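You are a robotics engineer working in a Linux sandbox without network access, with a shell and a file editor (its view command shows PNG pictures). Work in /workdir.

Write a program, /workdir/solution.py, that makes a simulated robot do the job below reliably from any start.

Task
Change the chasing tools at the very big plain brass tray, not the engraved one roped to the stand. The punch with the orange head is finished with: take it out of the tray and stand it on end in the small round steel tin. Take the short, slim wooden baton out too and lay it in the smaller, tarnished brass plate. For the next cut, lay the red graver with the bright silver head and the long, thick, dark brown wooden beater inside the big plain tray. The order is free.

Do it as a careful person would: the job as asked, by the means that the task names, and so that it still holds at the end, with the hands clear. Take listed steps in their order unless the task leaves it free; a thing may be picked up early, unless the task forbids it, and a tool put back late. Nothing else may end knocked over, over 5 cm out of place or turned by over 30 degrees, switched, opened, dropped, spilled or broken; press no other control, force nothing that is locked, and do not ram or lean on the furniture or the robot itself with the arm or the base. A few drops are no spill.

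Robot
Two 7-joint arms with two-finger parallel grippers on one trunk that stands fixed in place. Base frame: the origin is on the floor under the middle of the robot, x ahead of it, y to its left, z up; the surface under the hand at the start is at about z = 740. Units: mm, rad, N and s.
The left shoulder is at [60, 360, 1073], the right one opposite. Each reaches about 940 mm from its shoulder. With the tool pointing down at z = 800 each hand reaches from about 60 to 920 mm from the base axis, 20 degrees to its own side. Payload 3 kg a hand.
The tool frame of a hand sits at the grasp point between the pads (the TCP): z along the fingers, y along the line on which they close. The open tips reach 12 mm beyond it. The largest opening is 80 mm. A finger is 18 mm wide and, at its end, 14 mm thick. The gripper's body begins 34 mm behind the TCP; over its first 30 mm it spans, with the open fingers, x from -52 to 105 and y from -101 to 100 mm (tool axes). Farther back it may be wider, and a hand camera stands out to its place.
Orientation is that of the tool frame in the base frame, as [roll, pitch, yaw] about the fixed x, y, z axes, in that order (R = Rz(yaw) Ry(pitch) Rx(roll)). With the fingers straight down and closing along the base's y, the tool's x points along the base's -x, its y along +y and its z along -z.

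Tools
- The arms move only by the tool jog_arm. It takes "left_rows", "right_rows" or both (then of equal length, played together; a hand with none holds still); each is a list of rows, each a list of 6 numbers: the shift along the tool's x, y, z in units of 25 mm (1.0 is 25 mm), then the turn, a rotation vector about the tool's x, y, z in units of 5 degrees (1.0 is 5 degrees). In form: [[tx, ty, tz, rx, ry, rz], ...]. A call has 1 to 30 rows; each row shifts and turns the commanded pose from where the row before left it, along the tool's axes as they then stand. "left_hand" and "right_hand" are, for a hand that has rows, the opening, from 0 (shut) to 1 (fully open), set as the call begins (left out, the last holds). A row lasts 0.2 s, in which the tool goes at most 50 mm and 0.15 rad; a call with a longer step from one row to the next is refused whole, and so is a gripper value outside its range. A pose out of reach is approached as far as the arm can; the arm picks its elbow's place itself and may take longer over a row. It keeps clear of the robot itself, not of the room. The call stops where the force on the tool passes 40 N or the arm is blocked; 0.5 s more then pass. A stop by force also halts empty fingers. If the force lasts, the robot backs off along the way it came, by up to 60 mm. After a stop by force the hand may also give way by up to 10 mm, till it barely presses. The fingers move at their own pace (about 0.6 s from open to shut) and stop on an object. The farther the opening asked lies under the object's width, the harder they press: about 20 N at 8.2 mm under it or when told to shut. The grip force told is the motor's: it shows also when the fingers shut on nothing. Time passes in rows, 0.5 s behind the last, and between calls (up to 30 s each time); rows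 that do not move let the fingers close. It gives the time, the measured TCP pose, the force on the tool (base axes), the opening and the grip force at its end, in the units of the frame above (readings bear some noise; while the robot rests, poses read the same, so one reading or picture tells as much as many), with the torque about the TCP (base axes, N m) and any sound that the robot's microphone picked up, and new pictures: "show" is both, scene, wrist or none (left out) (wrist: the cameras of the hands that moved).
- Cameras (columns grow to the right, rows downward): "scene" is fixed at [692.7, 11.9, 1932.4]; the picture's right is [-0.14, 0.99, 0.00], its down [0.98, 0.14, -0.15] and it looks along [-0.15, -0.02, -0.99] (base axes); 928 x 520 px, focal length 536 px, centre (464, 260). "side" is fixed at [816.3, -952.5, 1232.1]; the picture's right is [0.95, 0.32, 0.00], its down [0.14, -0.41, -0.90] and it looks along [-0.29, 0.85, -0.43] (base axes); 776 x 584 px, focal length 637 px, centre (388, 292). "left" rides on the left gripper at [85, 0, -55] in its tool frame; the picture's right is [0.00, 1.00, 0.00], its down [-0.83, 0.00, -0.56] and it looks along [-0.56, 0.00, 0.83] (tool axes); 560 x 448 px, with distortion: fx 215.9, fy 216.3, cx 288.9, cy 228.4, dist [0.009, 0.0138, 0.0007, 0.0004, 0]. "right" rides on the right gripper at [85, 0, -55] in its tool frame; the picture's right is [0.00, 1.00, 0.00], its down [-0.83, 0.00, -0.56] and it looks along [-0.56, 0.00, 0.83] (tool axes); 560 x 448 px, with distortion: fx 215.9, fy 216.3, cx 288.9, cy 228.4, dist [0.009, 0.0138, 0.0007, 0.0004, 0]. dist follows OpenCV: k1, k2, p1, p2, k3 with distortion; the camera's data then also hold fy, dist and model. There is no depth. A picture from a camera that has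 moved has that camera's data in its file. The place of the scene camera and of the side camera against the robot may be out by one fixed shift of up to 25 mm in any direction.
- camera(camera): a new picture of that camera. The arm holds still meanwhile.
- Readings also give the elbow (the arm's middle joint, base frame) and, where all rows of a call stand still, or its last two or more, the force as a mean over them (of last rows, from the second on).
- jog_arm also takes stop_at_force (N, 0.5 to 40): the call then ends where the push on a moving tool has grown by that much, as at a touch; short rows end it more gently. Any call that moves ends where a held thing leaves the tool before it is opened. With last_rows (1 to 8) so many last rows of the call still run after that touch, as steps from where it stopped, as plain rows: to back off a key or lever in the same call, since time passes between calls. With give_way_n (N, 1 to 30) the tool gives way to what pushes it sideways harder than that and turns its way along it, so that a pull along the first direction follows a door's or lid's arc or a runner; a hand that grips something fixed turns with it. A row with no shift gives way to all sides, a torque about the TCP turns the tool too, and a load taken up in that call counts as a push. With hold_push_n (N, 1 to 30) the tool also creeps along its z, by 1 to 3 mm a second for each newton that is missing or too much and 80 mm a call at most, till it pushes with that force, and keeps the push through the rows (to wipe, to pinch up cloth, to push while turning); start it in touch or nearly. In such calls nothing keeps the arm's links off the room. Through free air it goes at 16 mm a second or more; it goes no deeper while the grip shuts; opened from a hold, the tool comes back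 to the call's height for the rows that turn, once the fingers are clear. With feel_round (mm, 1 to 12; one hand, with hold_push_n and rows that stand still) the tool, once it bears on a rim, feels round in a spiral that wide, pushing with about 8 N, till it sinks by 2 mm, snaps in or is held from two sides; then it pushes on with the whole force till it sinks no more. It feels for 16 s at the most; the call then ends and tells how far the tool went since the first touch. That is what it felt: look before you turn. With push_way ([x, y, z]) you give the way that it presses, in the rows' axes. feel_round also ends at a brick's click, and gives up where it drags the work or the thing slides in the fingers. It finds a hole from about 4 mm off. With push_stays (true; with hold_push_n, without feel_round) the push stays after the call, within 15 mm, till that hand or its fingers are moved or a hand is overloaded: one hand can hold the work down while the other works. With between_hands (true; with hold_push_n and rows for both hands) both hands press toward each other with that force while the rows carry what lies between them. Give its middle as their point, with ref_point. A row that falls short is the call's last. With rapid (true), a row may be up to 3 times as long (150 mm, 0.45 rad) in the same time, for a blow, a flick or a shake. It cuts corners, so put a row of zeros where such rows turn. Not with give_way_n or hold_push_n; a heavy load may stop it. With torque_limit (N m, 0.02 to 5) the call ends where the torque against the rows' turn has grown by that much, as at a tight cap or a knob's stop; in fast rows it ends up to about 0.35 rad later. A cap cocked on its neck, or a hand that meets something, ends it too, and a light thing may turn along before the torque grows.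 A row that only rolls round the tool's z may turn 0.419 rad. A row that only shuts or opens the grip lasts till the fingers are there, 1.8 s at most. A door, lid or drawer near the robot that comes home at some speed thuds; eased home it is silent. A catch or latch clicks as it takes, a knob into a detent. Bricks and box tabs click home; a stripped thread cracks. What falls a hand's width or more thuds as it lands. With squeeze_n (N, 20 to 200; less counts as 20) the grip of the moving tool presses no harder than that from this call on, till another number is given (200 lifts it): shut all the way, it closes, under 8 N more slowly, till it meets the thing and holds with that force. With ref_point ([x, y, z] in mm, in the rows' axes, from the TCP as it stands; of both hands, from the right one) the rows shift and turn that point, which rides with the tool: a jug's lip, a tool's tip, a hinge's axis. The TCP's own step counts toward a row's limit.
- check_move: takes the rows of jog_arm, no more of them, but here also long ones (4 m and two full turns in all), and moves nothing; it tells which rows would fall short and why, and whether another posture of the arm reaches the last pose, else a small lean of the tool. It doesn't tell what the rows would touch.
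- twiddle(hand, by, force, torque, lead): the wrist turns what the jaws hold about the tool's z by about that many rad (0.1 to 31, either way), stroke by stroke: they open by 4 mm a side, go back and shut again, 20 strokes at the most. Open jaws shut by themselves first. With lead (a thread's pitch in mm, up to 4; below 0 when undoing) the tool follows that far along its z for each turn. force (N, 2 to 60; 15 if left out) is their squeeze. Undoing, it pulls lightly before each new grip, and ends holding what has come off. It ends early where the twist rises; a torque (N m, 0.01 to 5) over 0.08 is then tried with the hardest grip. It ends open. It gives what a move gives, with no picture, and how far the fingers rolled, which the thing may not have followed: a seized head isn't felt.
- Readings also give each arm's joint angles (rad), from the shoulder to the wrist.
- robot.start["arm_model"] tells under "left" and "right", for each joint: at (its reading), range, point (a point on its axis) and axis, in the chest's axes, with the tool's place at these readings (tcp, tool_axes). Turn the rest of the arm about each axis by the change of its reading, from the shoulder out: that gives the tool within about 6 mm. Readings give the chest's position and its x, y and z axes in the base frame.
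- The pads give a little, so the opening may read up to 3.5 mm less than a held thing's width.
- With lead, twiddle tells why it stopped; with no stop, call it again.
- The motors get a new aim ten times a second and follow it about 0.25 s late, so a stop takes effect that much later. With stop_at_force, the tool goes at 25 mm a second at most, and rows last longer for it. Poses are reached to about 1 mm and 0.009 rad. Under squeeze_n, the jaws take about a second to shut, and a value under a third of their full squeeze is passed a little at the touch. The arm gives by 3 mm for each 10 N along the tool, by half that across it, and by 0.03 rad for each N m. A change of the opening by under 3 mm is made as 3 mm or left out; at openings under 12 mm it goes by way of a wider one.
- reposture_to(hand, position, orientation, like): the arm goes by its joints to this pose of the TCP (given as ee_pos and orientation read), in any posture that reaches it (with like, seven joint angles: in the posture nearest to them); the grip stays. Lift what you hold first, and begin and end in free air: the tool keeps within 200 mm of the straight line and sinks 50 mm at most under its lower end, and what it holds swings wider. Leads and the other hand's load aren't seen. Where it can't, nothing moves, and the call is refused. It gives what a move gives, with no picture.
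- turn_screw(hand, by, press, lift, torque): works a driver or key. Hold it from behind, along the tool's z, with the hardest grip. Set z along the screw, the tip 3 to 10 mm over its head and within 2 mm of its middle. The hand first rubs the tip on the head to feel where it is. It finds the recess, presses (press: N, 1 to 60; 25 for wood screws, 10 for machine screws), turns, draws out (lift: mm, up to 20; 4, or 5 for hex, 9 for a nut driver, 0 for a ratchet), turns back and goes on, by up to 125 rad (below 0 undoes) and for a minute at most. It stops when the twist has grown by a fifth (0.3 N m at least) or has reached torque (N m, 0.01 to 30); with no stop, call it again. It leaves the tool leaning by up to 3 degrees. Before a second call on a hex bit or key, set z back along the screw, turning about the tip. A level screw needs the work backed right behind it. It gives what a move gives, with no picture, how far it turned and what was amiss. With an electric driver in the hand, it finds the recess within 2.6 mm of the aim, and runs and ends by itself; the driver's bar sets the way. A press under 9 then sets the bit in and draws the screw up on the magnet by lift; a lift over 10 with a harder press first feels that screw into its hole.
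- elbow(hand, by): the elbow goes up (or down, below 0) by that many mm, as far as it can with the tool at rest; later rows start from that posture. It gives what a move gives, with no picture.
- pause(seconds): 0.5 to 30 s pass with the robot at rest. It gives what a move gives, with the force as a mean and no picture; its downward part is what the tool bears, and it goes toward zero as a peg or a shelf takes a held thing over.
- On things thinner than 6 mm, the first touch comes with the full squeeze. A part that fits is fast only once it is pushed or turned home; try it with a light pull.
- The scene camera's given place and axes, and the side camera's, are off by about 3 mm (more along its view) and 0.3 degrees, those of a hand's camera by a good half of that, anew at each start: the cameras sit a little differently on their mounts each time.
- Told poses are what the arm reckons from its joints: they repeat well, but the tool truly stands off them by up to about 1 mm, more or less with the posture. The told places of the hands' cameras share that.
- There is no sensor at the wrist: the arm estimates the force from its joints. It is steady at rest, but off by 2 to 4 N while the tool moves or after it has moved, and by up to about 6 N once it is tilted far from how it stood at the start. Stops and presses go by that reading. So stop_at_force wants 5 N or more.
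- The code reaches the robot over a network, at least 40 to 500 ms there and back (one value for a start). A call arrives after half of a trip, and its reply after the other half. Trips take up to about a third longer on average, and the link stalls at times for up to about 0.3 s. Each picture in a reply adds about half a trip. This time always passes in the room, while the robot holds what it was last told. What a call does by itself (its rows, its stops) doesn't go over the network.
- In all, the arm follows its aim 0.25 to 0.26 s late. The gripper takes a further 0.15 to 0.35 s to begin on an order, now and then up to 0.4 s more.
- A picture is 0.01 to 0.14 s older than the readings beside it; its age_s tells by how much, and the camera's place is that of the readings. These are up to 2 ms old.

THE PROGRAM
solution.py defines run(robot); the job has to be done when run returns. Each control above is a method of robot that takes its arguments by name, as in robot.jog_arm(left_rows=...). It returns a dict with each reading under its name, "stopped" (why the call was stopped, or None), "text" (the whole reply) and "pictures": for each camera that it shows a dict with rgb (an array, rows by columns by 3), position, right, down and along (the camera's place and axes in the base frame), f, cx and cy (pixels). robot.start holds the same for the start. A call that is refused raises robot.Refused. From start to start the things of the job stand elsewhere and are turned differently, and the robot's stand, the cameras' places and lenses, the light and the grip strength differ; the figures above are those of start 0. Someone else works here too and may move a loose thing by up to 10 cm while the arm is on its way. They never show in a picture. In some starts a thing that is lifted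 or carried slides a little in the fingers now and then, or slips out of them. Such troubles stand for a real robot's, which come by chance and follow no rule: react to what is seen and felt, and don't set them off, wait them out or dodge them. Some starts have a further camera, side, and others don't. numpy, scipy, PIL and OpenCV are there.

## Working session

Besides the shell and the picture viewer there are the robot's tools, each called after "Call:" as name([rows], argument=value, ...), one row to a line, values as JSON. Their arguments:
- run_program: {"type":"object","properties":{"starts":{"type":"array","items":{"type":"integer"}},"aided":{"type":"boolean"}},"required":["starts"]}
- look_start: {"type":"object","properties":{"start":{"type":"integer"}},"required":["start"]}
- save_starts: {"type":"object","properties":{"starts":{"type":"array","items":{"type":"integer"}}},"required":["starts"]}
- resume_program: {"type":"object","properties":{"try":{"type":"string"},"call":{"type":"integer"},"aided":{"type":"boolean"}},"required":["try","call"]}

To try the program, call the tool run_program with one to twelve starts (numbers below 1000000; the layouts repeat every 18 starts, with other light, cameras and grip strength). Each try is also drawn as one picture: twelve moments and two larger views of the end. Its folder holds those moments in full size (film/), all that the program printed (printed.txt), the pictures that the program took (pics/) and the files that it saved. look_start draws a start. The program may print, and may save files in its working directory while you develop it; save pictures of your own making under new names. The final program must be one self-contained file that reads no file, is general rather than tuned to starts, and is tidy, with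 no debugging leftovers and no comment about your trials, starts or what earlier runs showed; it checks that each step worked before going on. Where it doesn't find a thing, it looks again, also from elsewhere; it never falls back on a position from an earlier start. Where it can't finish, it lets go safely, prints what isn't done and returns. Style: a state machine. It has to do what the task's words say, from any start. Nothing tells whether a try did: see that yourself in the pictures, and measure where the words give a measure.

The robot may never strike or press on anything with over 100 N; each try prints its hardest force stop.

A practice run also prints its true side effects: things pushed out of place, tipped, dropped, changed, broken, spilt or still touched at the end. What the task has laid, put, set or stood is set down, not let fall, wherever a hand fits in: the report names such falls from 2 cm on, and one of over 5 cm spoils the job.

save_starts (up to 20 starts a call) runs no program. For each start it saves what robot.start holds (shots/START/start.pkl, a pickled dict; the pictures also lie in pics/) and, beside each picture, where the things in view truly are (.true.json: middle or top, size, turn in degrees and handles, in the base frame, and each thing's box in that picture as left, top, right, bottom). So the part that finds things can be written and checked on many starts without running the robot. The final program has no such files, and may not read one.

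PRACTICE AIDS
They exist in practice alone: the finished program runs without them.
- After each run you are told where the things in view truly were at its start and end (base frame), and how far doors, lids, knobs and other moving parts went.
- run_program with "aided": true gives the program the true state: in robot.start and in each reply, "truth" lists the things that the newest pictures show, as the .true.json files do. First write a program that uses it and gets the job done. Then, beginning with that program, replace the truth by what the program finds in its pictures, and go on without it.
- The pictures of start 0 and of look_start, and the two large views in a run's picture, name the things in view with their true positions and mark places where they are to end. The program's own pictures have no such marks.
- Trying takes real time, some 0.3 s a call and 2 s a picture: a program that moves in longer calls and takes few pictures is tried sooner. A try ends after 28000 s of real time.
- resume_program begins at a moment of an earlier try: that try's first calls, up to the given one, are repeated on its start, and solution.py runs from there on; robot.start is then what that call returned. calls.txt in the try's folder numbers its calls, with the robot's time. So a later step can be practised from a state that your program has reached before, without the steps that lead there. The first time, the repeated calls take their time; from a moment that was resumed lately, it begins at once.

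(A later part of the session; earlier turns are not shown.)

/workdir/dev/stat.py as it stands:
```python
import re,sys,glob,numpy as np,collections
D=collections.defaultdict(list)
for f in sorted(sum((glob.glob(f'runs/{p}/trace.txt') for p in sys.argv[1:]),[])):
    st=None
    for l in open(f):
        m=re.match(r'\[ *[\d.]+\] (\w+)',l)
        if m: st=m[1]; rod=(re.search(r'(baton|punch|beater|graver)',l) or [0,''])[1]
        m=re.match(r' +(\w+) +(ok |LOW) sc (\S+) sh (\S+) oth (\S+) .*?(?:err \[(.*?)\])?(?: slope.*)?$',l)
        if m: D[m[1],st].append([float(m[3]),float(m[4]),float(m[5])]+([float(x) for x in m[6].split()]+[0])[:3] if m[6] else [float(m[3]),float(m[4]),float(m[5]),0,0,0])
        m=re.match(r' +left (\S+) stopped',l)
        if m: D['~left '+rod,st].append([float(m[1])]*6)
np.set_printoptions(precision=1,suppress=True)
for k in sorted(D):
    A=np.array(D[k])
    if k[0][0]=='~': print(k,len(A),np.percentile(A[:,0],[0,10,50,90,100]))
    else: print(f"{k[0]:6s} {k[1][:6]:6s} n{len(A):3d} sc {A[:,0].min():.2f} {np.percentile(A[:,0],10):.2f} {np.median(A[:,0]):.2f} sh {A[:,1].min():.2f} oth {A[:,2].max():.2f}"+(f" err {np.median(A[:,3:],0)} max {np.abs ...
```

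```bash
cd /workdir; cat src/c_vision.py
```

```text
# -------------------------------------------------------------------- seeing

@dataclass(frozen=True)
class Tint:
    """A surface colour: it lies between two points (log red/green, log green/blue)."""
    pale: tuple
    deep: tuple
    spread: float
    lightness: tuple = (-9.0, 9.0)      # log, against the picture's median

    def likeness(self, colour):
        offset, way = colour[..., :2] - np.float32(self.pale), np.float32(self.deep) - np.float32(self.pale)
        offset -= np.clip(offset @ way / (way @ way), 0, 1)[..., None] * way
        shade = colour[..., 2] - np.clip(colour[..., 2], *self.lightness)
        return np.exp(-0.5 * (np.sum(offset ** 2, -1) / self.spread ** 2 + (shade / 0.2) ** 2))


ORANGE = Tint((0.27, 0.5), (0.39, 1.05), 0.07)
RED = Tint((0.65, -0.02), (1.25, -0.09), 0.11)
SILVER = Tint((-0.05, -0.06), (0.03, 0.06), 0.04, (-0.4, 9))
WOOD = Tint((0.06, 0.05), (0.15, 0.16), 0.02, (-0.55, 0.3))
DARK_WOOD = Tint((-0.04, -0.11), (0.18, 0.02), 0.035)
RUST = Tint((0.12, -0.03), (0.45, 0.2), 0.04)
BRASS = Tint((0.16, 0.22), (0.17, 0.36), 0.035)
GOLD = Tint((0.24, 0.42), (0.33, 0.62), 0.06)
SHADED_STEEL = Tint((0.0, 0.03), (0.08, 0.18), 0.05, (-9, -0.45))


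@dataclass
class Pattern:
    """What a thing looks like, as points in its own frame: along, across, up."""
    patches: list           # (tint, points, weight): where a colour is, or is not
    outline: np.ndarray     # points on its edges
    normals: np.ndarray     # the way outward at each
    girth: np.ndarray       # half the thing's height at each
    roundness: float        # of its section, from 0 (square) to 1
    cell: float             # of the coarse search
    least: float            # the score that tells that it is there
    glimpse: float          # the least share of its outline to judge by


def rod_pattern(profile, roundness, bands, least):
    """profile lists (along, width, height); bands lists (tint, from, to, weight), the middle's first."""
    stations, widths, heights = np.array(profile, float).T
    length, margin = np.ptp(stations), 0.3 * widths.max() + 2

    def points(along, across, beyond, up):
        along, across = (grid.ravel() for grid in np.meshgrid(along, across))
        across = across * np.interp(along, stations, widths) / 2 + np.sign(across) * beyond
        return np.c_[along, across, up * np.interp(along, stations, heights)]

    patches = []
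    for tint, first, last, weight in bands:
        inside = points(np.linspace(first + 1, last - 1, 14), (-0.6, 0, 0.6), 0, 0.8)
        past = points(np.array([first - margin, last + margin]), (-0.6, -0.2, 0.2, 0.6), 0, 0.5)
        beside = points(np.linspace(first, last, 12), (-1, 1), margin, 0.5)
        patches += [(tint, inside, weight)] + [(tint, np.vstack([past, beside]), -weight)] * (tint is not SILVER)
    sides = points(np.linspace(stations[0] + length / 40, stations[-1] - length / 40, 20), (-1, 1), 0, 0.5)
    blunt = [end for end, width in zip(stations[[0, -1]], widths[[0, -1]]) if width > 5]
    ends = points(np.array(blunt), np.linspace(-0.6, 0.6, 7), 0, 0.5)
    outline, normals = np.vstack([sides, ends]), np.sign(np.vstack([sides * [0, 1, 0], ends * [1, 0, 0]]))
    return Pattern(patches, outline, normals, outline[:, 2], roundness, length / 45, least, 0.5)


def circle(radius, height, count):
    angles = np.linspace(0, 2 * np.pi, count, endpoint=False)
    return np.c_[radius * np.cos(angles), radius * np.sin(angles), np.full(count, float(height))]


def vessel_pattern(rim, patches, cell, least, glimpse):
    """rim is the (radius, height) of its plainest edge; patches lists (tint, radii, height, weight)."""
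    patches = [(tint, np.vstack([circle(radius, height, 36) for radius in radii]), weight)
               for tint, radii, height, weight in patches]
    return Pattern(patches, circle(*rim, 90), circle(1, 0, 90), np.zeros(90), 0.0, cell, least, glimpse)


PATTERNS = {
    TRAY: vessel_pattern((226, 64), ((GOLD, (220,), 64, 0.5), (GOLD, (204, 236), 64, -0.5)), 4.0, 0.55, 0.13),
    PLATE: vessel_pattern((119, 19), ((BRASS, (35, 65, 90), 7, 0.5), (BRASS, (138,), 0, -0.5)), 3.5, 0.6, 0.3),
    TIN: vessel_pattern((31.6, 70.5), ((SHADED_STEEL, (12, 24), 70, 0.4),), 2.0, 0.62, 0.35),
    PUNCH: rod_pattern(((-41, 13.5, 14), (0, 11, 12), (20, 9, 11), (32, 3, 10)), 1.0,
                       ((ORANGE, -42, 1, 0.6), (RED, 1, 29, 0.4)), 1.0),
    GRAVER: rod_pattern(((-49, 15, 15), (-24, 14, 14), (28, 9, 11), (39, 2, 9)), 1.0,
                        ((RED, -25, 33, 0.8), (SILVER, -49, -25, 0.3)), 0.95),
    BATON: rod_pattern(((-98, 21, 21), (0, 25.5, 22), (98, 21, 21)), 0.3, ((WOOD, -98, 98, 1.0),), 0.95),
    BEATER: rod_pattern(((-168, 34, 26), (-60, 35, 30), (0, 42, 36), (60, 50, 37), (168, 57, 40)), 0.3,
                        ((DARK_WOOD, -140, 50, 0.65), (RUST, 75, 166, 0.35)), 0.88),
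}
PUNCH_BAND = (0.5, 34.5)    # where the punch is red
WORK_AREA = np.array([[200.0, -680.0], [1080.0, 760.0]])
EDGE_SCALE = 0.1        # the change of colour per pixel that counts as half an edge


def log_colours(rgb):
    return np.log(cv2.GaussianBlur(rgb.astype(np.float32), (0, 0), 0.7) + 4)


def colour_cast(picture):
    """The cast of a hand's camera, from the white body of the hand at the foot of its picture."""
    white = np.median(log_colours(picture["rgb"])[-23:-3, 200:-200], axis=(0, 1))
    return white - white[1]


def edge_tensor(colour):
    """The structure tensor (xx, xy, yy) of a colour picture."""
    scaled = colour * np.float32([2, 2, 1])
    dx, dy = (cv2.Sobel(scaled, cv2.CV_32F, *order, scale=0.125) for order in ((1, 0), (0, 1)))
    return np.dstack([np.sum(a * b, -1) for a, b in ((dx, dx), (dx, dy), (dy, dy))])


class View:
    """A picture of a hand's camera, with the hand itself masked."""

    def __init__(self, picture, cast, pose, opening):
        self.pose = pose
        self.position = np.array(picture["position"], float)
        self.axes = np.array([picture["right"], picture["down"], picture["along"]], float).T
        self.focal = np.array([picture["f"], picture.get("fy", picture["f"])])
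        self.centre = np.array([picture["cx"], picture["cy"]])
        self.distortion = picture.get("dist", np.zeros(5))
        red, green, blue = np.moveaxis(log_colours(picture["rgb"]) - cast, -1, 0)
        self.colour = np.dstack([red - green, green - blue, green - np.median(green[:len(green) * 5 // 8])])
        self.edges = edge_tensor(self.colour)
        self.clear = np.zeros(green.shape, np.float32)
        self.clear[3:len(green) * 7 // 8, 3:-3] = 1
        finger = np.vstack([box_points((-11, 11), (-2, 17), (-10, 14)), box_points((-14, 14), (4, 36), (-36, -26))])
        finger[:, 1] += opening / 2
        self.clear *= self.mask(finger) * self.mask(finger * [1, -1, 1])

    def mask(self, shape):
        """0 where a convex shape, given in the tool's axes, is in the way; else 1."""
        points = self.pose.to_base(shape)
        pixels = np.clip(self.project(points[(points - self.position) @ self.axes[:, 2] > 15]), -2000, 2000)
        return cv2.fillConvexPoly(np.ones_like(self.clear), cv2.convexHull(pixels.astype(np.int32)), 0)

    def past(self, hold):
        """The view with the hand's load masked too."""
        view = copy.copy(self)
        view.clear = self.clear * self.mask(hold.bulk())
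        return view

    def project(self, points):
        local = (points - self.position) @ self.axes
        x, y = np.moveaxis(np.clip(local[..., :2] / np.maximum(local[..., 2:], 1e-3), -3, 3), -1, 0)
        k1, k2, p1, p2, k3 = self.distortion
        r2 = x * x + y * y
        gain = 1 + r2 * (k1 + r2 * (k2 + r2 * k3))
        bent = (x * gain + 2 * p1 * x * y + p2 * (r2 + 2 * x * x), y * gain + p1 * (r2 + 2 * y * y) + 2 * p2 * x * y)
        return (np.stack(bent, -1) * self.focal + self.centre).astype(np.float32)

    def sample(self, picture, points):
        """The picture's values at a 2-d array of points, and how well each point is seen, from 0 to 1."""
        pixels = self.project(points)
        steepness = np.maximum(unit(self.position - points)[..., 2], 0)
        seen = cv2.remap(self.clear, pixels, None, cv2.INTER_NEAREST) * steepness ** 3
        return cv2.remap(picture, pixels, None, cv2.INTER_LINEAR), seen.astype(np.float32)


def placed(points, trials, directions=False):
    """A thing's points in the base frame, for each trial (x, y, z, yaw, slope in x, slope in y)."""
    x, y, z, yaw, slope_x, slope_y = trials.T[..., None]
    cos, sin = np.cos(np.radians(yaw)), np.sin(np.radians(yaw))
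    dx, dy = cos * points[:, 0] - sin * points[:, 1], sin * points[:, 0] + cos * points[:, 1]
    turned = np.stack([dx, dy, points[:, 2] + slope_x * dx + slope_y * dy], -1)
    return turned if directions else turned + trials[:, None, :3]


def outline_match(pattern, view, trials):
    """How plainly an edge runs along the outline at each of its points, and how well these are seen."""
    points, normals = placed(pattern.outline, trials), placed(pattern.normals, trials, True)
    tangents, ray = np.cross(UP, normals), points - view.position
    slant = np.abs(np.sum(ray * normals, -1) / ray[..., 2])
    widening = (1 - pattern.roundness) * slant + pattern.roundness * (np.hypot(1, slant) - 1)
    points = points + (pattern.girth * widening)[..., None] * normals
    tensor, seen = view.sample(view.edges, points)
    u, v = np.moveaxis(unit(view.project(points + tangents) - view.project(points) + 1e-6), -1, 0)
    xx, xy, yy = np.moveaxis(tensor, -1, 0)
    crosswise, lengthwise = (np.sqrt(np.maximum(change, 0)) for change in (
        xx * v * v - 2 * xy * u * v + yy * u * u, xx * u * u + 2 * xy * u * v + yy * v * v))
    return (crosswise - lengthwise) / (crosswise + lengthwise + EDGE_SCALE), seen


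def match(pattern, views, trials):
    """The score of each trial placing, and the share of its outline that some view shows."""
    def mean(samples):
        values, seen = (np.concatenate(parts, axis=1) for parts in zip(*samples))
        return np.sum(values * seen, 1) / (np.sum(seen, 1) + 0.01 * seen.shape[1] / len(views))

    outlines = [outline_match(pattern, view, trials) for view in views]
    score = mean(outlines)
    for tint, points, weight in pattern.patches:
        samples = (view.sample(view.colour, placed(points, trials)) for view in views)
        score += weight * mean((tint.likeness(colour), seen) for colour, seen in samples)
    return score, np.mean(np.max([seen for _, seen in outlines], axis=0) > 0.05, axis=1)


def refine(pattern, views, start, spread, rounds=9):
    """Climb from a rough placing to the best one near it; returns it with its score and its share in view."""
    random, middle, spread = np.random.default_rng(0), np.array(start, float), np.array(spread, float)
    for _ in range(rounds):
        trials = middle + spread * random.standard_normal((120, len(middle)))
        best = trials[np.argsort(match(pattern, views, trials)[0])[-12:]]
        middle, spread = best.mean(0), 0.4 * spread + 0.6 * best.std(0)
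    return middle, *np.ravel(match(pattern, views, middle[None]))


def search(pattern, views, area, level, yaws, count):
    """The likeliest rough placings (x, y, yaw) in an area, from the views laid flat at the thing's height."""
    cell, reach = pattern.cell, np.abs(pattern.outline[:, :2]).max() + 40
    xs, ys = (np.arange(low - reach, high + reach, cell) for low, high in area.T)
    grid = np.stack([*np.meshgrid(xs, ys), np.full((len(ys), len(xs)), level + pattern.outline[:, 2].mean())], -1)
    tints = list(dict.fromkeys(tint for tint, _, _ in pattern.patches))
    layers, weights = 0, 0.02
    for view in views:
        colour, seen = view.sample(view.colour, grid)
        xx, xy, yy = np.moveaxis(cv2.GaussianBlur(edge_tensor(colour), (0, 0), 0.7), -1, 0)
        strength = xx + yy + EDGE_SCALE ** 2 / 2
        maps = [(xx - yy) / strength, 2 * xy / strength, *(tint.likeness(colour) for tint in tints)]
        layers, weights = layers + np.array(maps) * seen, weights + seen
    layers = layers / weights
    inside = np.all((grid[..., :2] >= area[0]) & (grid[..., :2] <= area[1]), axis=-1)
    if len(yaws) > 1:
        inside &= ndimage.maximum_filter(layers[2], 5) > 0.4
    seeds, scores = np.flatnonzero(inside), []
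    for yaw in yaws:
        trial = np.array([[0, 0, 0, yaw, 0, 0]], float)
        twice = 2 * np.arctan2(*placed(pattern.normals, trial, True)[0].T[1::-1])
        probes = [(0, pattern.outline, np.cos(twice)), (1, pattern.outline, np.sin(twice))]
        probes += [(2 + tints.index(tint), points, np.full(len(points), weight))
                   for tint, points, weight in pattern.patches]
        scores.append(0)
        for layer, points, weight in probes:
            offsets = np.rint(placed(points, trial)[0, :, :2] / cell).astype(int) @ [1, len(xs)]
            scores[-1] += layers[layer].take(seeds[:, None] + offsets) @ np.float32(weight / len(points))
    best = np.full(inside.shape, -9.0)
    best.flat[seeds] = np.max(scores, axis=0)
    peaks = np.flatnonzero((best == ndimage.maximum_filter(best, 9)).flat[seeds])
    return [(*grid.reshape(-1, 3)[seeds[k], :2], yaws[np.argmax([score[k] for score in scores])])
            for k in sorted(peaks, key=lambda k: -best.flat[seeds[k]])[:count]]


def stands_in_tin(views, tin):
    """Whether the punch's orange head shows in the mouth of the tin."""
    mouth = tin.at + np.stack([circle(radius, TIN.height, 90) for radius in range(6, 31, 2)])
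    shares = []
    for view in views:
        colour, seen = view.sample(view.colour, mouth)
        shares.append(np.mean(ORANGE.likeness(colour) * (seen > 0)))
    return max(shares) > 0.012


def sightings(thing, views, bench, near):
    """The placings that fit the views best, each as (score, share in view, Spot)."""
    pattern, is_rod, stereo = PATTERNS[thing], isinstance(thing, Rod), len(views) > 1
    area = WORK_AREA if near is None else np.clip(near.at[:2] + [[-140], [140]], *WORK_AREA)
    yaws = np.arange(0, 360, 7.5) if is_rod else [0.0]
    found = []
    for x, y, yaw in search(pattern, views, area, TABLE + 5 * is_rod, yaws, 3):
        start = bench.rest((x, y), yaw) if is_rod else Spot(np.array([x, y, TABLE]))
        if near is not None and not is_rod:
            start.slope = near.slope
        tilt = 0.02 * stereo * (thing is TRAY)
        spread = (pattern.cell, pattern.cell, 0, 3 * is_rod, tilt, tilt)
        for turn in (0, 180)[:1 + is_rod]:
            best, score, share = refine(pattern, views, (*start.at, yaw + turn, *start.slope), spread)
            found.append((score, share, Spot(best[:3], wrap(best[3]), best[4:])))
    return sorted(found, key=lambda sighting: -sighting[0])


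def locate(thing, views, bench, near=None):
    """The Spot where the views show the thing, on the whole bench or near a former Spot; else None."""
    if thing is PUNCH and TIN in bench and stands_in_tin(views, bench[TIN]):
        return Spot(bench[TIN].at, on_end=True)
    return next((spot for score, share, spot in sightings(thing, views, bench, near)
                 if score > PATTERNS[thing].least and share > PATTERNS[thing].glimpse), None)


def share_in_view(thing, view, spot):
    return match(PATTERNS[thing], [view], np.array([[*spot.at, spot.yaw, *spot.slope]]))[1][0]


def inspect_punch(hold, view):
    """How the punch really sits in the fingers, from the ends of its red band; None if that is not seen.

    It can only slide along itself and turn about the line on which the jaws close.
    """
    jaws = np.array([0.0, 1.0, 0.0])
    along = np.arange(-30, 80, 0.2)
    strip = hold.point(along) + np.multiply.outer(np.arange(-3, 3.1, 0.5), jaws)[:, None]
    colour, _ = view.sample(view.colour, view.pose.to_base(strip))
    runs, count = ndimage.label(np.max(colour[..., 0] - colour[..., 1], axis=0) > 0.35)
    if not count:
        return None
    band = along[runs == np.argmax(np.bincount(runs)[1:]) + 1]
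    eye, pivot = (view.position - view.pose.at) @ view.pose.axes, hold.point(hold.grasp.along)
    normals = np.cross(hold.point(band[[0, -1]]) - eye, jaws)
    ways = Rotation.from_rotvec(np.outer(np.arange(-40, 40, 0.5), jaws), degrees=True).apply(hold.direction)
    reaches = normals @ (eye - pivot) / (ways @ normals.T)
    misfit = np.abs(reaches[:, 1] - reaches[:, 0] - np.ptp(PUNCH_BAND))
    best = np.argmin(misfit)
    middle = pivot + (reaches[best, 0] - PUNCH_BAND[0]) * ways[best]
    return replace(hold, middle=middle, direction=ways[best]) if misfit[best] < 1 else None
```

```bash
cd /workdir; cat src/d_plan.py
```

```text
# ------------------------------------------------------------------ planning

SAFE_GAPS = (10.0, 4.0)     # room kept round the hand: a roomy plan is tried first
PUNCH_LEAN = 10.0           # the punch is stood leaning toward the wall it will rest on
PUNCH_FOOT = 4.0            # and its point goes this far off the tin's middle


@dataclass
class Grasp:
    """A way to hold a lying rod.

    along is the place on the rod, flip is 180 where the hand's camera is on
    the working end's side, and skew is the turn that the closing jaws give the rod.
    """
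    hand: str
    along: float
    flip: float
    pitch: float
    roll: float
    skew: float
    cost: float

    def opening(self, rod):
        skew = np.radians(abs(self.skew))
        across = (rod.width(self.along) + 2 * FINGER_HALF_WIDTH * np.sin(skew)) / np.cos(skew)
        return float(min(Arm.FULL_OPENING, across + (34 if rod is BEATER else 24)))

    def pose(self, rod, spot, taking):
        """The hand's pose when it takes the rod from the spot, or lays it there."""
        pose = Pose(spot.along(self.along), spot.yaw + self.flip + taking * self.skew, self.pitch, taking * self.roll)
        lowest = tip_depth(replace(pose, roll=self.roll), self.opening(rod)) + 1
        return pose.moved(max(lowest, rod.height(self.along) - GRIP_DEPTH[rod]) * UP)


GRIP_DEPTH = {PUNCH: 8, GRAVER: 8, BATON: 2, BEATER: 8}     # of the TCP under the rod's top


def grasps(rod, final):
    """The grasps worth trying, best first; final ones suit the way to the rod's home."""
    if rod is BEATER:
        # Held on the handle's side of its balance, the handle comes to rest against the hand.
        ways = [(along, flip, pitch, 0, skew, (10 - along) / 20 + 5 * (flip == 0) + abs(skew) / 2)
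                for along, (flip, pitch), skew in itertools.product(
                    range(10, -91 if final else -141, -10), ((180, -31), (0, 18)), (0, -8, 8))]
    elif rod is PUNCH and final:
        ways = [(-37, 180, pitch, 0, skew, (35 + pitch) / 4 + abs(skew) / 10)
                for pitch in (-35, -30, -25) for skew in (0, -15, 15, -30, 30)]
    elif rod is BATON:
        ways = [(along, flip, pitch, roll, skew, abs(along) / 10 + abs(pitch) / 12 + abs(roll) / 12 + abs(skew) / 8)
                for along, flip, pitch, roll, skew in itertools.product(
                    (0, -18, 18), (0, 180), (0, -12, 12, -24), (0, -6, 6), (0, -15, 15))]
    else:
        ways = [(along, flip, pitch, 0, skew, abs(along + 12) / 15 + abs(pitch) / 20 + abs(skew) / 15)
                for along, flip, pitch, skew in itertools.product(
                    (-12, -24, -35, 2, 16), (0, 180), (0, -15, -30, 15), (0, -15, 15, -30, 30, -45, 45))]
    return sorted((Grasp(hand, *way) for way in ways for hand in HANDS), key=lambda grasp: grasp.cost)


@dataclass
class Hold:
    """A rod in a hand: its middle and its direction, in the tool's axes."""
    rod: Rod
    grasp: Grasp
    middle: np.ndarray
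    direction: np.ndarray

    @classmethod
    def of(cls, rod, grasp, spot):
        pose = grasp.pose(rod, spot, False)
        ends = spot.along(np.array([-0.5, 0.5]) * rod.length) + np.outer(rod.heights, UP) / 2
        ends = (ends - pose.at) @ pose.axes
        return cls(rod, grasp, ends.mean(0), unit(ends[1] - ends[0]))

    def point(self, along):
        return self.middle + np.multiply.outer(along, self.direction)

    def bulk(self):
        """Points round the rod, with room for its sag."""
        along = np.linspace(-0.53, 0.53, 40) * self.rod.length
        radii = self.rod.width(along)[:, None] / 2 + 4
        return np.vstack([self.point(along) + radii * way for way in np.vstack([np.eye(3), -np.eye(3)])])


@dataclass
class Plan:
    grasp: Grasp
    take: Pose
    put: Pose
    stage: Spot = None      # where the rod is laid on the way, if it cannot go straight home


class Planner:
    """Chooses a hand, a grasp and a place that are within reach and clear of the other things."""

    def __init__(self, arms, bench):
        self.arms, self.bench = arms, bench
        self.setbacks = collections.Counter()       # by rod, hand and flip

    def fits(self, hand, pose, opening, rod, gap, fingers_ignore=()):
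        """Whether the arm reaches the pose and the hand has room there."""
        model = self.arms[hand].model
        if model.stretch(pose) > model.STRETCH:
            return False
        body = pose.to_base(HAND_BODY)
        return (body[:, 2].min() > TABLE + TRAY.floor + gap and self.bench.clearance(body, (rod,)) > gap
                and self.bench.clearance(pose.to_base(finger_points(opening)), (rod, *fingers_ignore)) > gap / 2
                and model.posture(pose) is not None)

    def is_free(self, rod, spot, gap, ignore=(TRAY, PLATE)):
        """Whether the rod can lie there without touching the other things."""
        points = spot.along(np.linspace(-0.5, 0.5, 30) * rod.length)
        return self.bench.clearance(points, (rod, *ignore)) > max(rod.widths) / 2 + gap

    def home_spots(self, rod, near_yaw):
        """Free places for a rod that is laid in its vessel, the least turned first."""
        middle = self.bench[rod.home].at
        places = [middle] if rod is not GRAVER else [middle + 100 * heading(way) for way in range(0, 360, 30)]
        turns = sorted(range(-180, 181, 10 if rod is not GRAVER else 30), key=abs)
        spots = (self.bench.rest(place, near_yaw + turn) for turn in turns for place in places)
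        return (spot for spot in spots if self.is_free(rod, spot, 25))

    def stand_pose(self, hold, yaw):
        """The hand's pose with the punch's point just over the tin's floor."""
        tin = self.bench[TIN]
        pitch = np.degrees(np.arctan2(hold.direction[0], hold.direction[2])) - PUNCH_LEAN
        pose = Pose(tin.at + (TIN.floor + 2) * UP + PUNCH_FOOT * heading(yaw), yaw, pitch)
        return pose.moved(-pose.axes @ hold.point(PUNCH.length / 2))

    def put_home(self, hold, near_yaw, gap):
        """A pose that sets the held rod down in its vessel, or None; the hand comes with that yaw."""
        rod, grasp = hold.rod, hold.grasp
        arm = self.arms[grasp.hand]
        if rod is PUNCH:
            sideways = arm.model.azimuth(self.bench[TIN].at) - 80 * arm.side
            yaws = sorted(near_yaw + np.arange(-200, 201, 10), key=lambda yaw: abs(wrap(yaw - sideways)))
            poses = (self.stand_pose(hold, yaw) for yaw in yaws)
            return next((pose for pose in poses if pose.at[2] > TABLE + TIN.height + 8
                         and self.fits(arm.hand, pose, 18, rod, gap, (TIN,))), None)
        poses = (grasp.pose(rod, spot, False) for spot in self.home_spots(rod, near_yaw - grasp.flip))
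        return next((pose for pose in poses if self.fits(arm.hand, pose, grasp.opening(rod), rod, gap)), None)

    def put(self, hold, near_yaw):
        return next(filter(None, (self.put_home(hold, near_yaw, gap) for gap in SAFE_GAPS)), None)

    def takes(self, rod, spot, final, gap, prefer=None):
        """The grasps that fit at the spot, best first, each with its pose."""
        def cost(grasp):
            model = self.arms[grasp.hand].model
            twist = abs(wrap(spot.yaw + grasp.flip - model.azimuth(spot.at)))
            strain = np.maximum(np.abs(apart([spot.at, self.bench[rod.home].at], model.shoulder) - 520) - 130, 0)
            kept = (prefer is not None and grasp.hand == prefer.grasp.hand
                    and abs(wrap(spot.yaw + grasp.flip - prefer.take.yaw)) < 90)
            setbacks = self.setbacks[rod, grasp.hand, grasp.flip]
            return grasp.cost + twist / 300 + np.sum((strain / 170) ** 2) - 1.5 * kept + setbacks
        for grasp in sorted(grasps(rod, final), key=cost):
            if not grasp.skew or self.is_free(rod, spot.turned(grasp.skew, grasp.along), gap, ()):
                pose = self.arms[grasp.hand].model.unwound(grasp.pose(rod, spot, True))
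                if self.fits(grasp.hand, pose, grasp.opening(rod), rod, gap):
                    yield grasp, pose

    def direct(self, rod, spot, gap, prefer=None):
        tried = set()
        for grasp, take in self.takes(rod, spot, True, gap, prefer):
            kind = (grasp.hand, grasp.along, grasp.flip, grasp.pitch)
            if kind not in tried:
                tried.add(kind)
                put = self.put_home(Hold.of(rod, grasp, spot), take.yaw, gap)
                if put:
                    return Plan(grasp, take, put)
        return None

    def stages(self, rod):
        """Places where a rod may be laid on its way, to be taken again in a better grasp."""
        spot = self.bench[rod]
        if rod is BEATER and self.bench.vessel_at(spot.at) is None:
            nearer = [self.bench.rest(spot.at + pull * heading(spot.yaw + 180 + turn), spot.yaw)
                      for pull in (60, 100, 140) for turn in (0, -30, 30, -60, 60, 180)]
            return [stage for stage in nearer
                    if self.bench.clearance(stage.along(np.linspace(-0.5, 0.5, 30) * rod.length), (rod,)) > 35]
        if TRAY not in self.bench:
            return []
        # A round, tapered tool stays put on the tray's sloping floor with its point uphill.
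        tray, room = self.bench[TRAY], TRAY.floor_radius - rod.length / 2
        turns = (0,) if rod is PUNCH else (0, 180, -90, 90, -45, 135)
        places = [tray.at] + [tray.at + 0.6 * room * heading(way) for way in (-90, -135, -45, 180, 0, 90)]
        return [self.bench.rest(place, bearing(tray.slope) + turn) for place in places for turn in turns]

    def staged(self, rod, gap, prefer):
        for stage in self.stages(rod):
            if self.is_free(rod, stage, gap) and self.direct(rod, stage, gap):
                for grasp, take in itertools.islice(self.takes(rod, self.bench[rod], False, gap, prefer), 40):
                    put = self.arms[grasp.hand].model.unwound(grasp.pose(rod, stage, False))
                    if abs(put.yaw - take.yaw) <= 180 and self.fits(grasp.hand, put, grasp.opening(rod), rod, gap):
                        return Plan(grasp, take, put, stage)
        return None

    def plan(self, rod, prefer=None):
        straight = (self.direct(rod, self.bench[rod], gap, prefer) for gap in SAFE_GAPS)
        by_stage = (self.staged(rod, gap, prefer) for gap in SAFE_GAPS)
        return next(filter(None, itertools.chain(straight, by_stage)), None)
```

```bash
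cd /workdir; cat src/e_job.py; cat dev/z_log.py dev/build.sh
```

```text
# ------------------------------------------------------------------- the job

class State(enum.Enum):
    SURVEY = enum.auto()
    CHOOSE = enum.auto()
    APPROACH = enum.auto()
    GRASP = enum.auto()
    CARRY = enum.auto()
    AIM = enum.auto()
    SET_DOWN = enum.auto()
    CONFIRM = enum.auto()
    RECOVER = enum.auto()
    FINISH = enum.auto()
    END = enum.auto()


LOAD_HEIGHT = 865.0         # of the underside of what is carried
MAX_TRIES = 7               # for each rod
MAX_TROUBLES = 16
# Where the hands' cameras look over the bench from: hand, x, y, yaw, pitch.
SURVEYS = (
    (("left", 440, 380, 0, -15), ("left", 560, 140, 0, -5),
     ("right", 440, -340, 0, -15), ("right", 600, -80, 0, -5)),
    (("left", 580, 420, -30, -15), ("left", 420, 60, 20, -20),
     ("right", 560, -400, 30, -15), ("right", 440, -60, -20, -20)),
)


class Job:
    """The state machine: each state's method does its step, checks it and returns the next state."""

    def __init__(self, robot):
        self.robot = robot
        self.arms = {hand: Arm(robot, hand) for hand in HANDS}
        self.casts = {hand: colour_cast(robot.start["pictures"][hand]) for hand in HANDS}
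        self.bench = Bench()
        self.planner = Planner(self.arms, self.bench)
        self.surveyed = False           # nothing has been touched since the last survey
        self.laid = set()               # the rods that a hand has set down at home
        self.tries = dict.fromkeys(RODS, 0)
        self.troubles = 0
        self.rod = self.plan = self.hold = None

    def run(self):
        state = State.SURVEY
        while state is not State.END:
            try:
                state = getattr(self, state.name.lower())()
            except (Trouble, self.robot.Refused) as trouble:
                print(f"{state.name}: {trouble}")
                self.troubles += 1
                state = State.RECOVER if self.troubles < MAX_TROUBLES + 4 else State.END
        for rod in RODS:
            if not self.bench.is_home(rod):
                print(f"Not done: the {rod.name} is not seen in the {rod.home.name}.")

    # ---- helpers

    @property
    def arm(self):
        return self.arms[self.plan.grasp.hand]

    def park(self, arm):
        arm.travel(Pose(np.array([230.0, 650.0 * arm.side, 1100.0]), 55.0 * arm.side))

    def make_way(self, hand):
        self.park(self.arms["left" if hand == "right" else "right"])

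    def look(self, arm):
        picture = self.robot.camera(camera=arm.hand)["pictures"][arm.hand]
        return View(picture, self.casts[arm.hand], arm.pose, arm.opening)

    def find(self, thing, view, slack=0.0):
        """Look for a thing near its last place and note a shift of more than the slack; returns whether it is seen."""
        known = self.bench[thing]
        spot = locate(thing, [view.past(self.hold) if self.hold else view], self.bench, known)
        if spot and apart(spot.at, known.at) >= slack:
            self.bench.shift(thing, spot)
        return spot is not None

    def misses(self, vessel, view, share, slack):
        """Whether the view should show that share of the vessel, and does not."""
        expected = share_in_view(vessel, view.past(self.hold) if self.hold else view, self.bench[vessel])
        return expected > share and not self.find(vessel, view, slack)

    def follow(self, rod, view):
        """Follow the rod and the vessels that are well in view; returns whether they are all there."""
        lost = [self.misses(vessel, view, 0.7, 9.0) for vessel in VESSELS if vessel in self.bench]
        return self.find(rod, view) and not any(lost)

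    def is_holding(self):
        width = self.hold.rod.width(self.hold.grasp.along)
        return 0.45 * width < self.arm.opening < 1.25 * width + 4

    def check_hold(self):
        if not self.is_holding():
            raise Trouble(f"the {self.rod.name} has slipped out")

    def replan_put(self):
        put = self.planner.put(self.hold, self.plan.put.yaw)
        if put is None:
            raise Trouble(f"there is no way to set the {self.rod.name} down")
        self.plan.put = put

    def over(self, pose):
        """The pose raised so that the held rod passes over everything."""
        ends = pose.to_base(self.hold.point(np.array([-0.5, 0.5]) * self.rod.length))
        lowest = min(ends[:, 2].min() - max(self.rod.heights) / 2, pose.to_base(HAND_BODY)[:, 2].min())
        return pose.moved((LOAD_HEIGHT - lowest) * UP)

    def aside(self, pose):
        """The pose drawn sideways toward the shoulder, for a look past the fingers."""
        across = heading(pose.yaw + 90)
        return pose.moved(60 * across * np.sign(across @ (self.arm.model.shoulder - pose.at)))

    def lookout(self, height):
        """A pose that high over the take, shifted along the rod till the camera shows both its ends."""
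        rod, pose = self.rod, self.plan.take.moved(height * UP)
        eye, ahead = pose.to_base(CAMERA) - self.bench[rod].at - max(rod.heights) * UP, heading(pose.yaw)
        nearest, farthest = eye @ ahead + eye[2] * np.tan(np.radians(np.minimum(pose.pitch + FIELD_OF_VIEW, 80)))
        return pose.moved(min(max(0.0, rod.length / 2 - farthest), -rod.length / 2 - nearest) * ahead)

    def sink(self, goal, above, below):
        """Go down past the goal, slowly near it, until the hand or its load touches; returns the height left."""
        if not self.arm.feel(goal.moved(above * UP), 5.0) and below:
            self.arm.feel(goal.moved(-below * UP), 1.0)
        return self.arm.pose.at[2] - goal.at[2]

    def let_go(self):
        """Open the fingers and draw the hand back."""
        arm, hold = self.arm, self.hold
        in_tin = hold.rod is PUNCH and not self.plan.stage
        arm.grip(max(arm.opening, hold.rod.width(hold.grasp.along)) + (5 if in_tin else 16))
        self.hold = None
        arm.move(arm.aim.moved(50 * (unit(UP - arm.aim.axes[:, 2]) if in_tin else UP)), step=15)

    # ---- states

    def survey(self):
        """Look over the whole bench, and again from elsewhere if something is missing."""
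        for stations in SURVEYS:
            views = []
            for hand, x, y, yaw, pitch in stations:
                self.make_way(hand)
                self.arms[hand].travel(Pose(np.array([x, y, 1100.0]), yaw, pitch))
                views.append(self.look(self.arms[hand]))
            if stations is SURVEYS[0]:
                self.bench.clear()
            for thing in VESSELS + RODS:
                if spot := locate(thing, views, self.bench):
                    self.bench[thing] = spot
            if len(self.bench) == len(VESSELS + RODS):
                break
        self.surveyed = True
        return State.CHOOSE

    def choose(self):
        """Plan for the next rod that is not yet set down at home; with none left, look the bench over."""
        for rod in RODS:
            known = rod in self.bench and rod.home in self.bench
            done = self.bench.is_home(rod) and (rod in self.laid or rod is PUNCH)
            if known and not done and self.tries[rod] < MAX_TRIES and (plan := self.planner.plan(rod)):
                self.rod, self.plan, self.surveyed = rod, plan, False
                self.tries[rod] += 1
                return State.APPROACH
        return State.FINISH if self.surveyed else State.SURVEY

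    def approach(self):
        """Come down over the rod, looking at it on the way and following it."""
        for look in range(4):
            before, arm = self.plan, self.arm
            self.make_way(arm.hand)
            hover = self.lookout(max(80, min(130, 0.6 * self.rod.length))) if look else self.aside(self.lookout(190))
            if look and apart(arm.aim.at, hover.at) < 90 and abs(arm.aim.yaw - hover.yaw) < 50:
                arm.move(hover)
            else:
                arm.travel(hover)
            if not self.follow(self.rod, self.look(arm)):
                print(f"The {self.rod.name} or a vessel is not where it was.")
                return State.SURVEY
            plan = self.planner.plan(self.rod, before)
            if plan is None:
                return State.SURVEY
            self.plan = plan
            if look and self.arm is arm and not plan.take.differs(before.take, 20, 0.3):
                return State.GRASP
        return State.CHOOSE

    def grasp(self):
        """Feel down round the rod, shut the fingers on it and lift it."""
        rod, arm, grasp, take = self.rod, self.arm, self.plan.grasp, self.plan.take
        arm.move(take.moved((rod.heights[1] + 30) * UP), step=20, opening=grasp.opening(rod))
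        slim = rod in (PUNCH, GRAVER)
        if self.sink(take, 6 * slim, 9 * slim) > 7:
            raise Trouble(f"the fingers met something over the {rod.name}")
        if slim:
            arm.move(arm.pose.moved(1.0 * UP))
        arm.grip(0)
        self.hold = Hold.of(rod, grasp, self.bench[rod])
        self.laid.discard(rod)
        if not self.is_holding():
            raise Trouble(f"the fingers missed the {rod.name}")
        arm.move(arm.aim.moved(25 * UP), step=8)
        self.check_hold()
        return State.CARRY

    def carry(self):
        """Lift the rod over everything and take it to its place."""
        arm, put = self.arm, self.plan.put
        arm.move(self.over(arm.aim), step=20)
        if self.rod is BEATER and apart(arm.aim.at, put.at) > 150:
            # The long load leaves and enters the open bench lengthwise, clear of what stands at the back.
            for pose in [self.over(pose) for pose in (arm.aim, put) if self.bench.vessel_at(pose.at) is None]:
                back = heading(pose.yaw)
                arm.move(pose.moved(170 * back * np.sign(back @ (arm.model.shoulder - pose.at))), step=25)
        self.check_hold()
        return State.SET_DOWN if self.plan.stage else State.AIM

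    def aim(self):
        """Look at the vessel once more, and at how the punch sits in the fingers, till the place is settled."""
        rod, arm, plan, taken = self.rod, self.arm, self.plan, self.hold
        for _ in range(4):
            before = plan.put
            lookout = self.over(self.aside(replace(before, pitch=0)) if rod is PUNCH else before)
            for rise in (0, 110):
                arm.move(lookout.moved(rise * UP), step=25)
                self.check_hold()
                if not self.misses(rod.home, self.look(arm), 1.2 * PATTERNS[rod.home].glimpse, 10 * (rod is not PUNCH)):
                    break
            else:
                raise Trouble(f"the {rod.home.name} is not where it was")
            self.replan_put()
            if rod is PUNCH:
                before = plan.put
                arm.move(self.over(before), step=25)
                self.check_hold()
                view = self.look(arm)
                self.hold = inspect_punch(taken, view) or taken
                if self.hold is taken:
                    raise Trouble("the punch sits badly in the fingers")
                if self.misses(TIN, view, 0.42, 10):
                    continue
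                self.replan_put()
            if not plan.put.differs(before, 25, 0.3):
                return State.SET_DOWN
        raise Trouble(f"the {rod.home.name} does not stay put")

    def set_down(self):
        """Lower the rod until it bears on its place, then let go."""
        rod, arm, plan = self.rod, self.arm, self.plan
        standing = rod is PUNCH and not plan.stage
        arm.move(self.over(plan.put), step=25)
        if not standing:
            arm.move(plan.put.moved(45 * UP), step=20)
        left = self.sink(plan.put, 12, 14)
        self.check_hold()
        if left > 20:
            raise Trouble(f"the {rod.name} met something over its place")
        lying = self.bench.rest(arm.pose.to_base(self.hold.middle), arm.pose.yaw - plan.grasp.flip)
        self.let_go()
        self.bench[rod] = Spot(self.bench[TIN].at, on_end=True) if standing else lying
        if not plan.stage:
            self.laid.add(rod)
        return State.CONFIRM

    def confirm(self):
        """See that the rod has stayed where it was put."""
        arm, rod = self.arm, self.rod
        pose = arm.aim.at_height(Arm.CLEAR_HEIGHT)
        if self.bench[rod].on_end:
            arm.move(pose)
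            pose = replace(pose, pitch=-10)
        arm.move(pose, opening=Arm.FULL_OPENING)
        seen = self.follow(rod, self.look(arm))
        as_planned = self.plan.put is not self.plan.take and (self.plan.stage or self.bench.is_home(rod))
        return State.CHOOSE if seen and as_planned else State.SURVEY

    def recover(self):
        """Lay a held rod back where it came from, or failing that on what is under it; then start afresh."""
        for arm in self.arms.values():
            arm.aim = arm.pose
        if self.plan and not self.surveyed:
            self.planner.setbacks[self.rod, self.plan.grasp.hand, self.plan.grasp.flip] += 1
        if self.hold:
            arm = self.arm
            arm.jog([arm.aim] * 3)
            if self.is_holding() and self.plan.put is not self.plan.take:
                self.plan = replace(self.plan, put=self.plan.take, stage=self.bench[self.rod])
                return State.CARRY
            if self.is_holding():
                arm.feel(arm.aim.at_height(TABLE + 10), 5.0)
            self.let_go()
        return State.SURVEY if self.troubles < MAX_TROUBLES else State.FINISH

    def finish(self):
        for arm in self.arms.values():
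            self.park(arm)
        return State.END


def run(robot):
    Job(robot).run()


# ---- development logging
import pickle, time
np.set_printoptions(precision=1, suppress=True, linewidth=170)
NAMES={'orange-headed punch':PUNCH,'punch tin':TIN,'short wooden baton':BATON,'tarnished brass plate':PLATE,'red graver':GRAVER,'big blank tray':TRAY,'dark wooden beater':BEATER}
TR=open('trace.txt','w',buffering=1)
LOG=[]; LAST={}; CUR=[None]; TRUE={}
def say(*a): print(*a,file=TR)
def _wrap(name):
    f=getattr(Job,name)
    def g(job):
        CUR[0]=name.upper(); t=max(a.reading['clock'] for a in job.arms.values()); extra=''
        if job.plan and name not in('survey','choose'): extra=f"{job.rod.name} {job.plan.grasp.hand} at {job.arm.pose.at} y{job.arm.pose.yaw:.0f} p{job.arm.pose.pitch:.0f} w{job.arm.opening}"
        if name=='grasp': g_=job.plan.grasp; extra+=f" s{g_.along} flip{g_.flip} p{g_.pitch} r{g_.roll} sk{g_.skew} stage {job.plan.stage is not None}"
        say(f"[{t:6.1f}] {name.upper()} {extra}")
        try: return f(job)
        except Exception as e: say('   !!',repr(e)); raise
    setattr(Job,name,g)
for _s in State:
    if _s is not State.END: _wrap(_s.name.lower())
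_sink=Job.sink
def sink(job,*a):
    r=_sink(job,*a); say(f'      left {r:.1f} stopped {job.arm.reading["stopped"]}'[:60]); return r
Job.sink=sink
def look(job,arm):
    r=job.robot.camera(camera=arm.hand); p=r['pictures'][arm.hand]; truth=r.get('truth') or []
    q=dict(p); q['png']=cv2.imencode('.png',q.pop('rgb')[...,::-1])[1].tobytes(); pose=arm.pose
    LOG.append(dict(pic=q,truth=truth,state=CUR[0],hand=arm.hand,pose=(pose.at,pose.yaw,pose.pitch,pose.roll),opening=arm.opening,rod=job.rod and job.rod.name,
        hold=job.hold and (job.hold.rod.name,job.hold.middle,job.hold.direction),grasp=job.plan and dict(vars(job.plan.grasp)),clock=arm.reading['clock'],
        bench={k.name:(v.at.copy(),v.yaw,v.on_end) for k,v in job.bench.items()}))
    pickle.dump(LOG,open('log.pkl','wb')); say(f'    look {len(LOG)-1}')
    for t in truth:
        if 'size' not in t or t['name']=='black footed tray': continue
        key=(tuple(t['centre']),t['yaw'],t['tilt'])
        if t['name'] in LAST and (np.abs(np.array(LAST[t['name']][0])-key[0]).max()>1.5): say('      moved',t['name'],LAST[t['name']],'->',key)
        LAST[t['name']]=key
        if t['name'] in NAMES: TRUE[NAMES[t['name']]]=t
    return View(p,job.casts[arm.hand],pose,arm.opening)
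Job.look=look
_sightings=sightings
def sightings(thing,views,bench,near):
    S=_sightings(thing,views,bench,near)
    if not S: say(f'      {thing.name}: nothing'); return S
    sc,sh,sp=S[0]; t=TRUE.get(thing); e=''
    if t:
        y=t['yaw']+(90 if thing in (PUNCH,GRAVER) else 0); d=sp.at[:2]-t['centre'][:2]
        e=f" err {d}" if thing in VESSELS else f" err {np.array([d@heading(y)[:2],d@heading(y+90)[:2],wrap(2*(sp.yaw-y))/2 if thing is BATON else wrap(sp.yaw-y)])}"
    oth,oat=max([(s[0],tuple(s[2].at[:2].round().astype(int).tolist())) for s in S if apart(s[2].at,sp.at)>25 and s[1]>PATTERNS[thing].glimpse],default=(0,0))
    if oth>0.9*PATTERNS[thing].least: say('        other at',oat)
    say(f"      {thing.name.split()[-1]:6s} {'ok ' if sc>PATTERNS[thing].least else 'LOW'} sc {sc:.2f} sh {sh:.2f} oth {oth:.2f} at {sp.at} y{sp.yaw:.0f}{e}"+(f" slope {sp.slope*100}" if thing is TRAY and len(views)>1 else ''))
    return S
_inspect=inspect_punch
def inspect_punch(hold,view):
    pose=view.pose; r=_inspect(hold,view); t=TRUE.get(PUNCH)
    if r:
        d=pose.axes@r.direction
        say(f"      hold slide {(r.middle-hold.point(-37))@r.direction-37:.1f} lean {np.degrees(np.arccos(-d[2])):.1f} middle {pose.to_base(r.middle)}",t and (t['centre'],t['tilt']))
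    else: say('      hold not seen')
    return r
#!/bin/bash
cd /workdir
P="src/a_things.py src/b_arm.py src/c_vision.py src/d_plan.py src/e_job.py"
case $1 in
final) cat $P > solution.py;;
dev) cat $P dev/z_log.py $2 > solution.py;;
esac
python3 -m py_compile solution.py && wc -l solution.py
```

```bash
cd /workdir; ls runs/017_start731245 runs/017_start731245/film; cat runs/017_start731245/printed.txt; sed -n 55,85p runs/017_start731245/calls.txt | cut -c1-260; python3 dev/stat.py '017*'
```

```text
runs/017_start731245:
calls.txt
film
film.png
log.pkl
pics
printed.txt
solution.py
trace.txt

runs/017_start731245/film:
00_0s.png
01_36s.png
02_56s.png
03_67s.png
04_84s.png
05_101s.png
06_123s.png
07_149s.png
08_192s.png
09_214s.png
10_255s.png
11_304s.png
AIM: right hand: stopped in row 19 (right hand): the held thing left the tool; the commanded pose is now the measured one
55 121.7 s jog_arm
56 121.7 s camera
57 123.3 s jog_arm
58 126.9 s reposture_to
59 129.0 s jog_arm
60 129.0 s camera
61 130.9 s jog_arm
62 130.9 s camera
63 133.2 s jog_arm
64 136.5 s jog_arm
65 138.7 s jog_arm
66 140.3 s jog_arm
67 142.2 s jog_arm
68 144.4 s jog_arm
69 148.8 s jog_arm
70 150.0 s jog_arm
71 152.3 s jog_arm
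72 153.9 s jog_arm
73 155.9 s jog_arm
74 160.4 s reposture_to
75 162.8 s reposture_to
76 162.9 s camera
77 165.2 s reposture_to
78 165.3 s camera
79 169.3 s reposture_to
80 171.9 s reposture_to
81 171.9 s camera
82 173.8 s reposture_to
83 173.9 s camera
84 192.1 s reposture_to
85 195.4 s reposture_to
baton  APPROA n 16 sc 1.07 1.15 1.23 sh 1.00 oth 0.84
baton  CONFIR n  8 sc 1.32 1.33 1.38 sh 1.00 oth 0.94
baton  SURVEY n 17 sc 1.06 1.11 1.27 sh 1.00 oth 0.74
beater APPROA n 18 sc 1.11 1.16 1.21 sh 1.00 oth 0.51
beater CONFIR n  8 sc 0.93 0.99 1.10 sh 0.87 oth 0.30
beater SURVEY n 17 sc 1.06 1.07 1.12 sh 1.00 oth 0.72
graver APPROA n 16 sc 1.46 1.48 1.50 sh 1.00 oth 0.52
graver CONFIR n  8 sc 1.43 1.46 1.50 sh 1.00 oth 0.89
graver SURVEY n 17 sc 1.03 1.09 1.31 sh 1.00 oth 0.84
plate  AIM    n  8 sc 0.80 0.81 0.88 sh 0.66 oth 0.33
plate  APPROA n  5 sc 0.73 0.77 0.86 sh 0.77 oth 0.48
plate  CONFIR n  8 sc 0.83 0.84 0.95 sh 1.00 oth 0.24
plate  SURVEY n 17 sc 1.01 1.04 1.09 sh 1.00 oth 0.44
punch  APPROA n 16 sc 1.50 1.50 1.51 sh 1.00 oth 0.94
punch  SURVEY n  8 sc 1.17 1.23 1.32 sh 1.00 oth 0.86
tin    AIM    n 16 sc 0.98 0.99 1.01 sh 0.48 oth 0.55
tin    APPROA n 17 sc 0.66 0.86 0.96 sh 0.72 oth 0.47
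tin    CONFIR n 13 sc 0.84 0.84 0.87 sh 0.78 oth 0.61
tin    SURVEY n 17 sc 0.76 0.82 0.90 sh 1.00 oth 0.55
tray   AIM    n 15 sc 0.73 0.78 0.84 sh 0.17 oth 0.43
tray   SURVEY n 17 sc 1.01 1.02 1.04 sh 1.00 oth 0.36
('~left baton', 'GRASP') 8 [-0.7 -0.4 -0.   0.3  0.4]
('~left baton', 'SET_DOWN') 8 [-0.4 -0.2  1.6  2.9  4.1]
('~left beater', 'GRASP') 9 [-0.6 -0.6 -0.3  0.1  0.3]
('~left beater', 'SET_DOWN') 8 [-1.  -0.9 -0.3  2.7  3.3]
('~left graver', 'GRASP') 8 [-5.  -4.9 -4.5 -4.1 -4. ]
('~left graver', 'SET_DOWN') 8 [-1.  -0.8 -0.2  0.3  0.7]
('~left punch', 'GRASP') 8 [-3.7 -3.5 -2.5 -1.6 -1.5]
('~left punch', 'SET_DOWN') 8 [-4.8 -3.4 -2.5 -1.2 -0.4]
```

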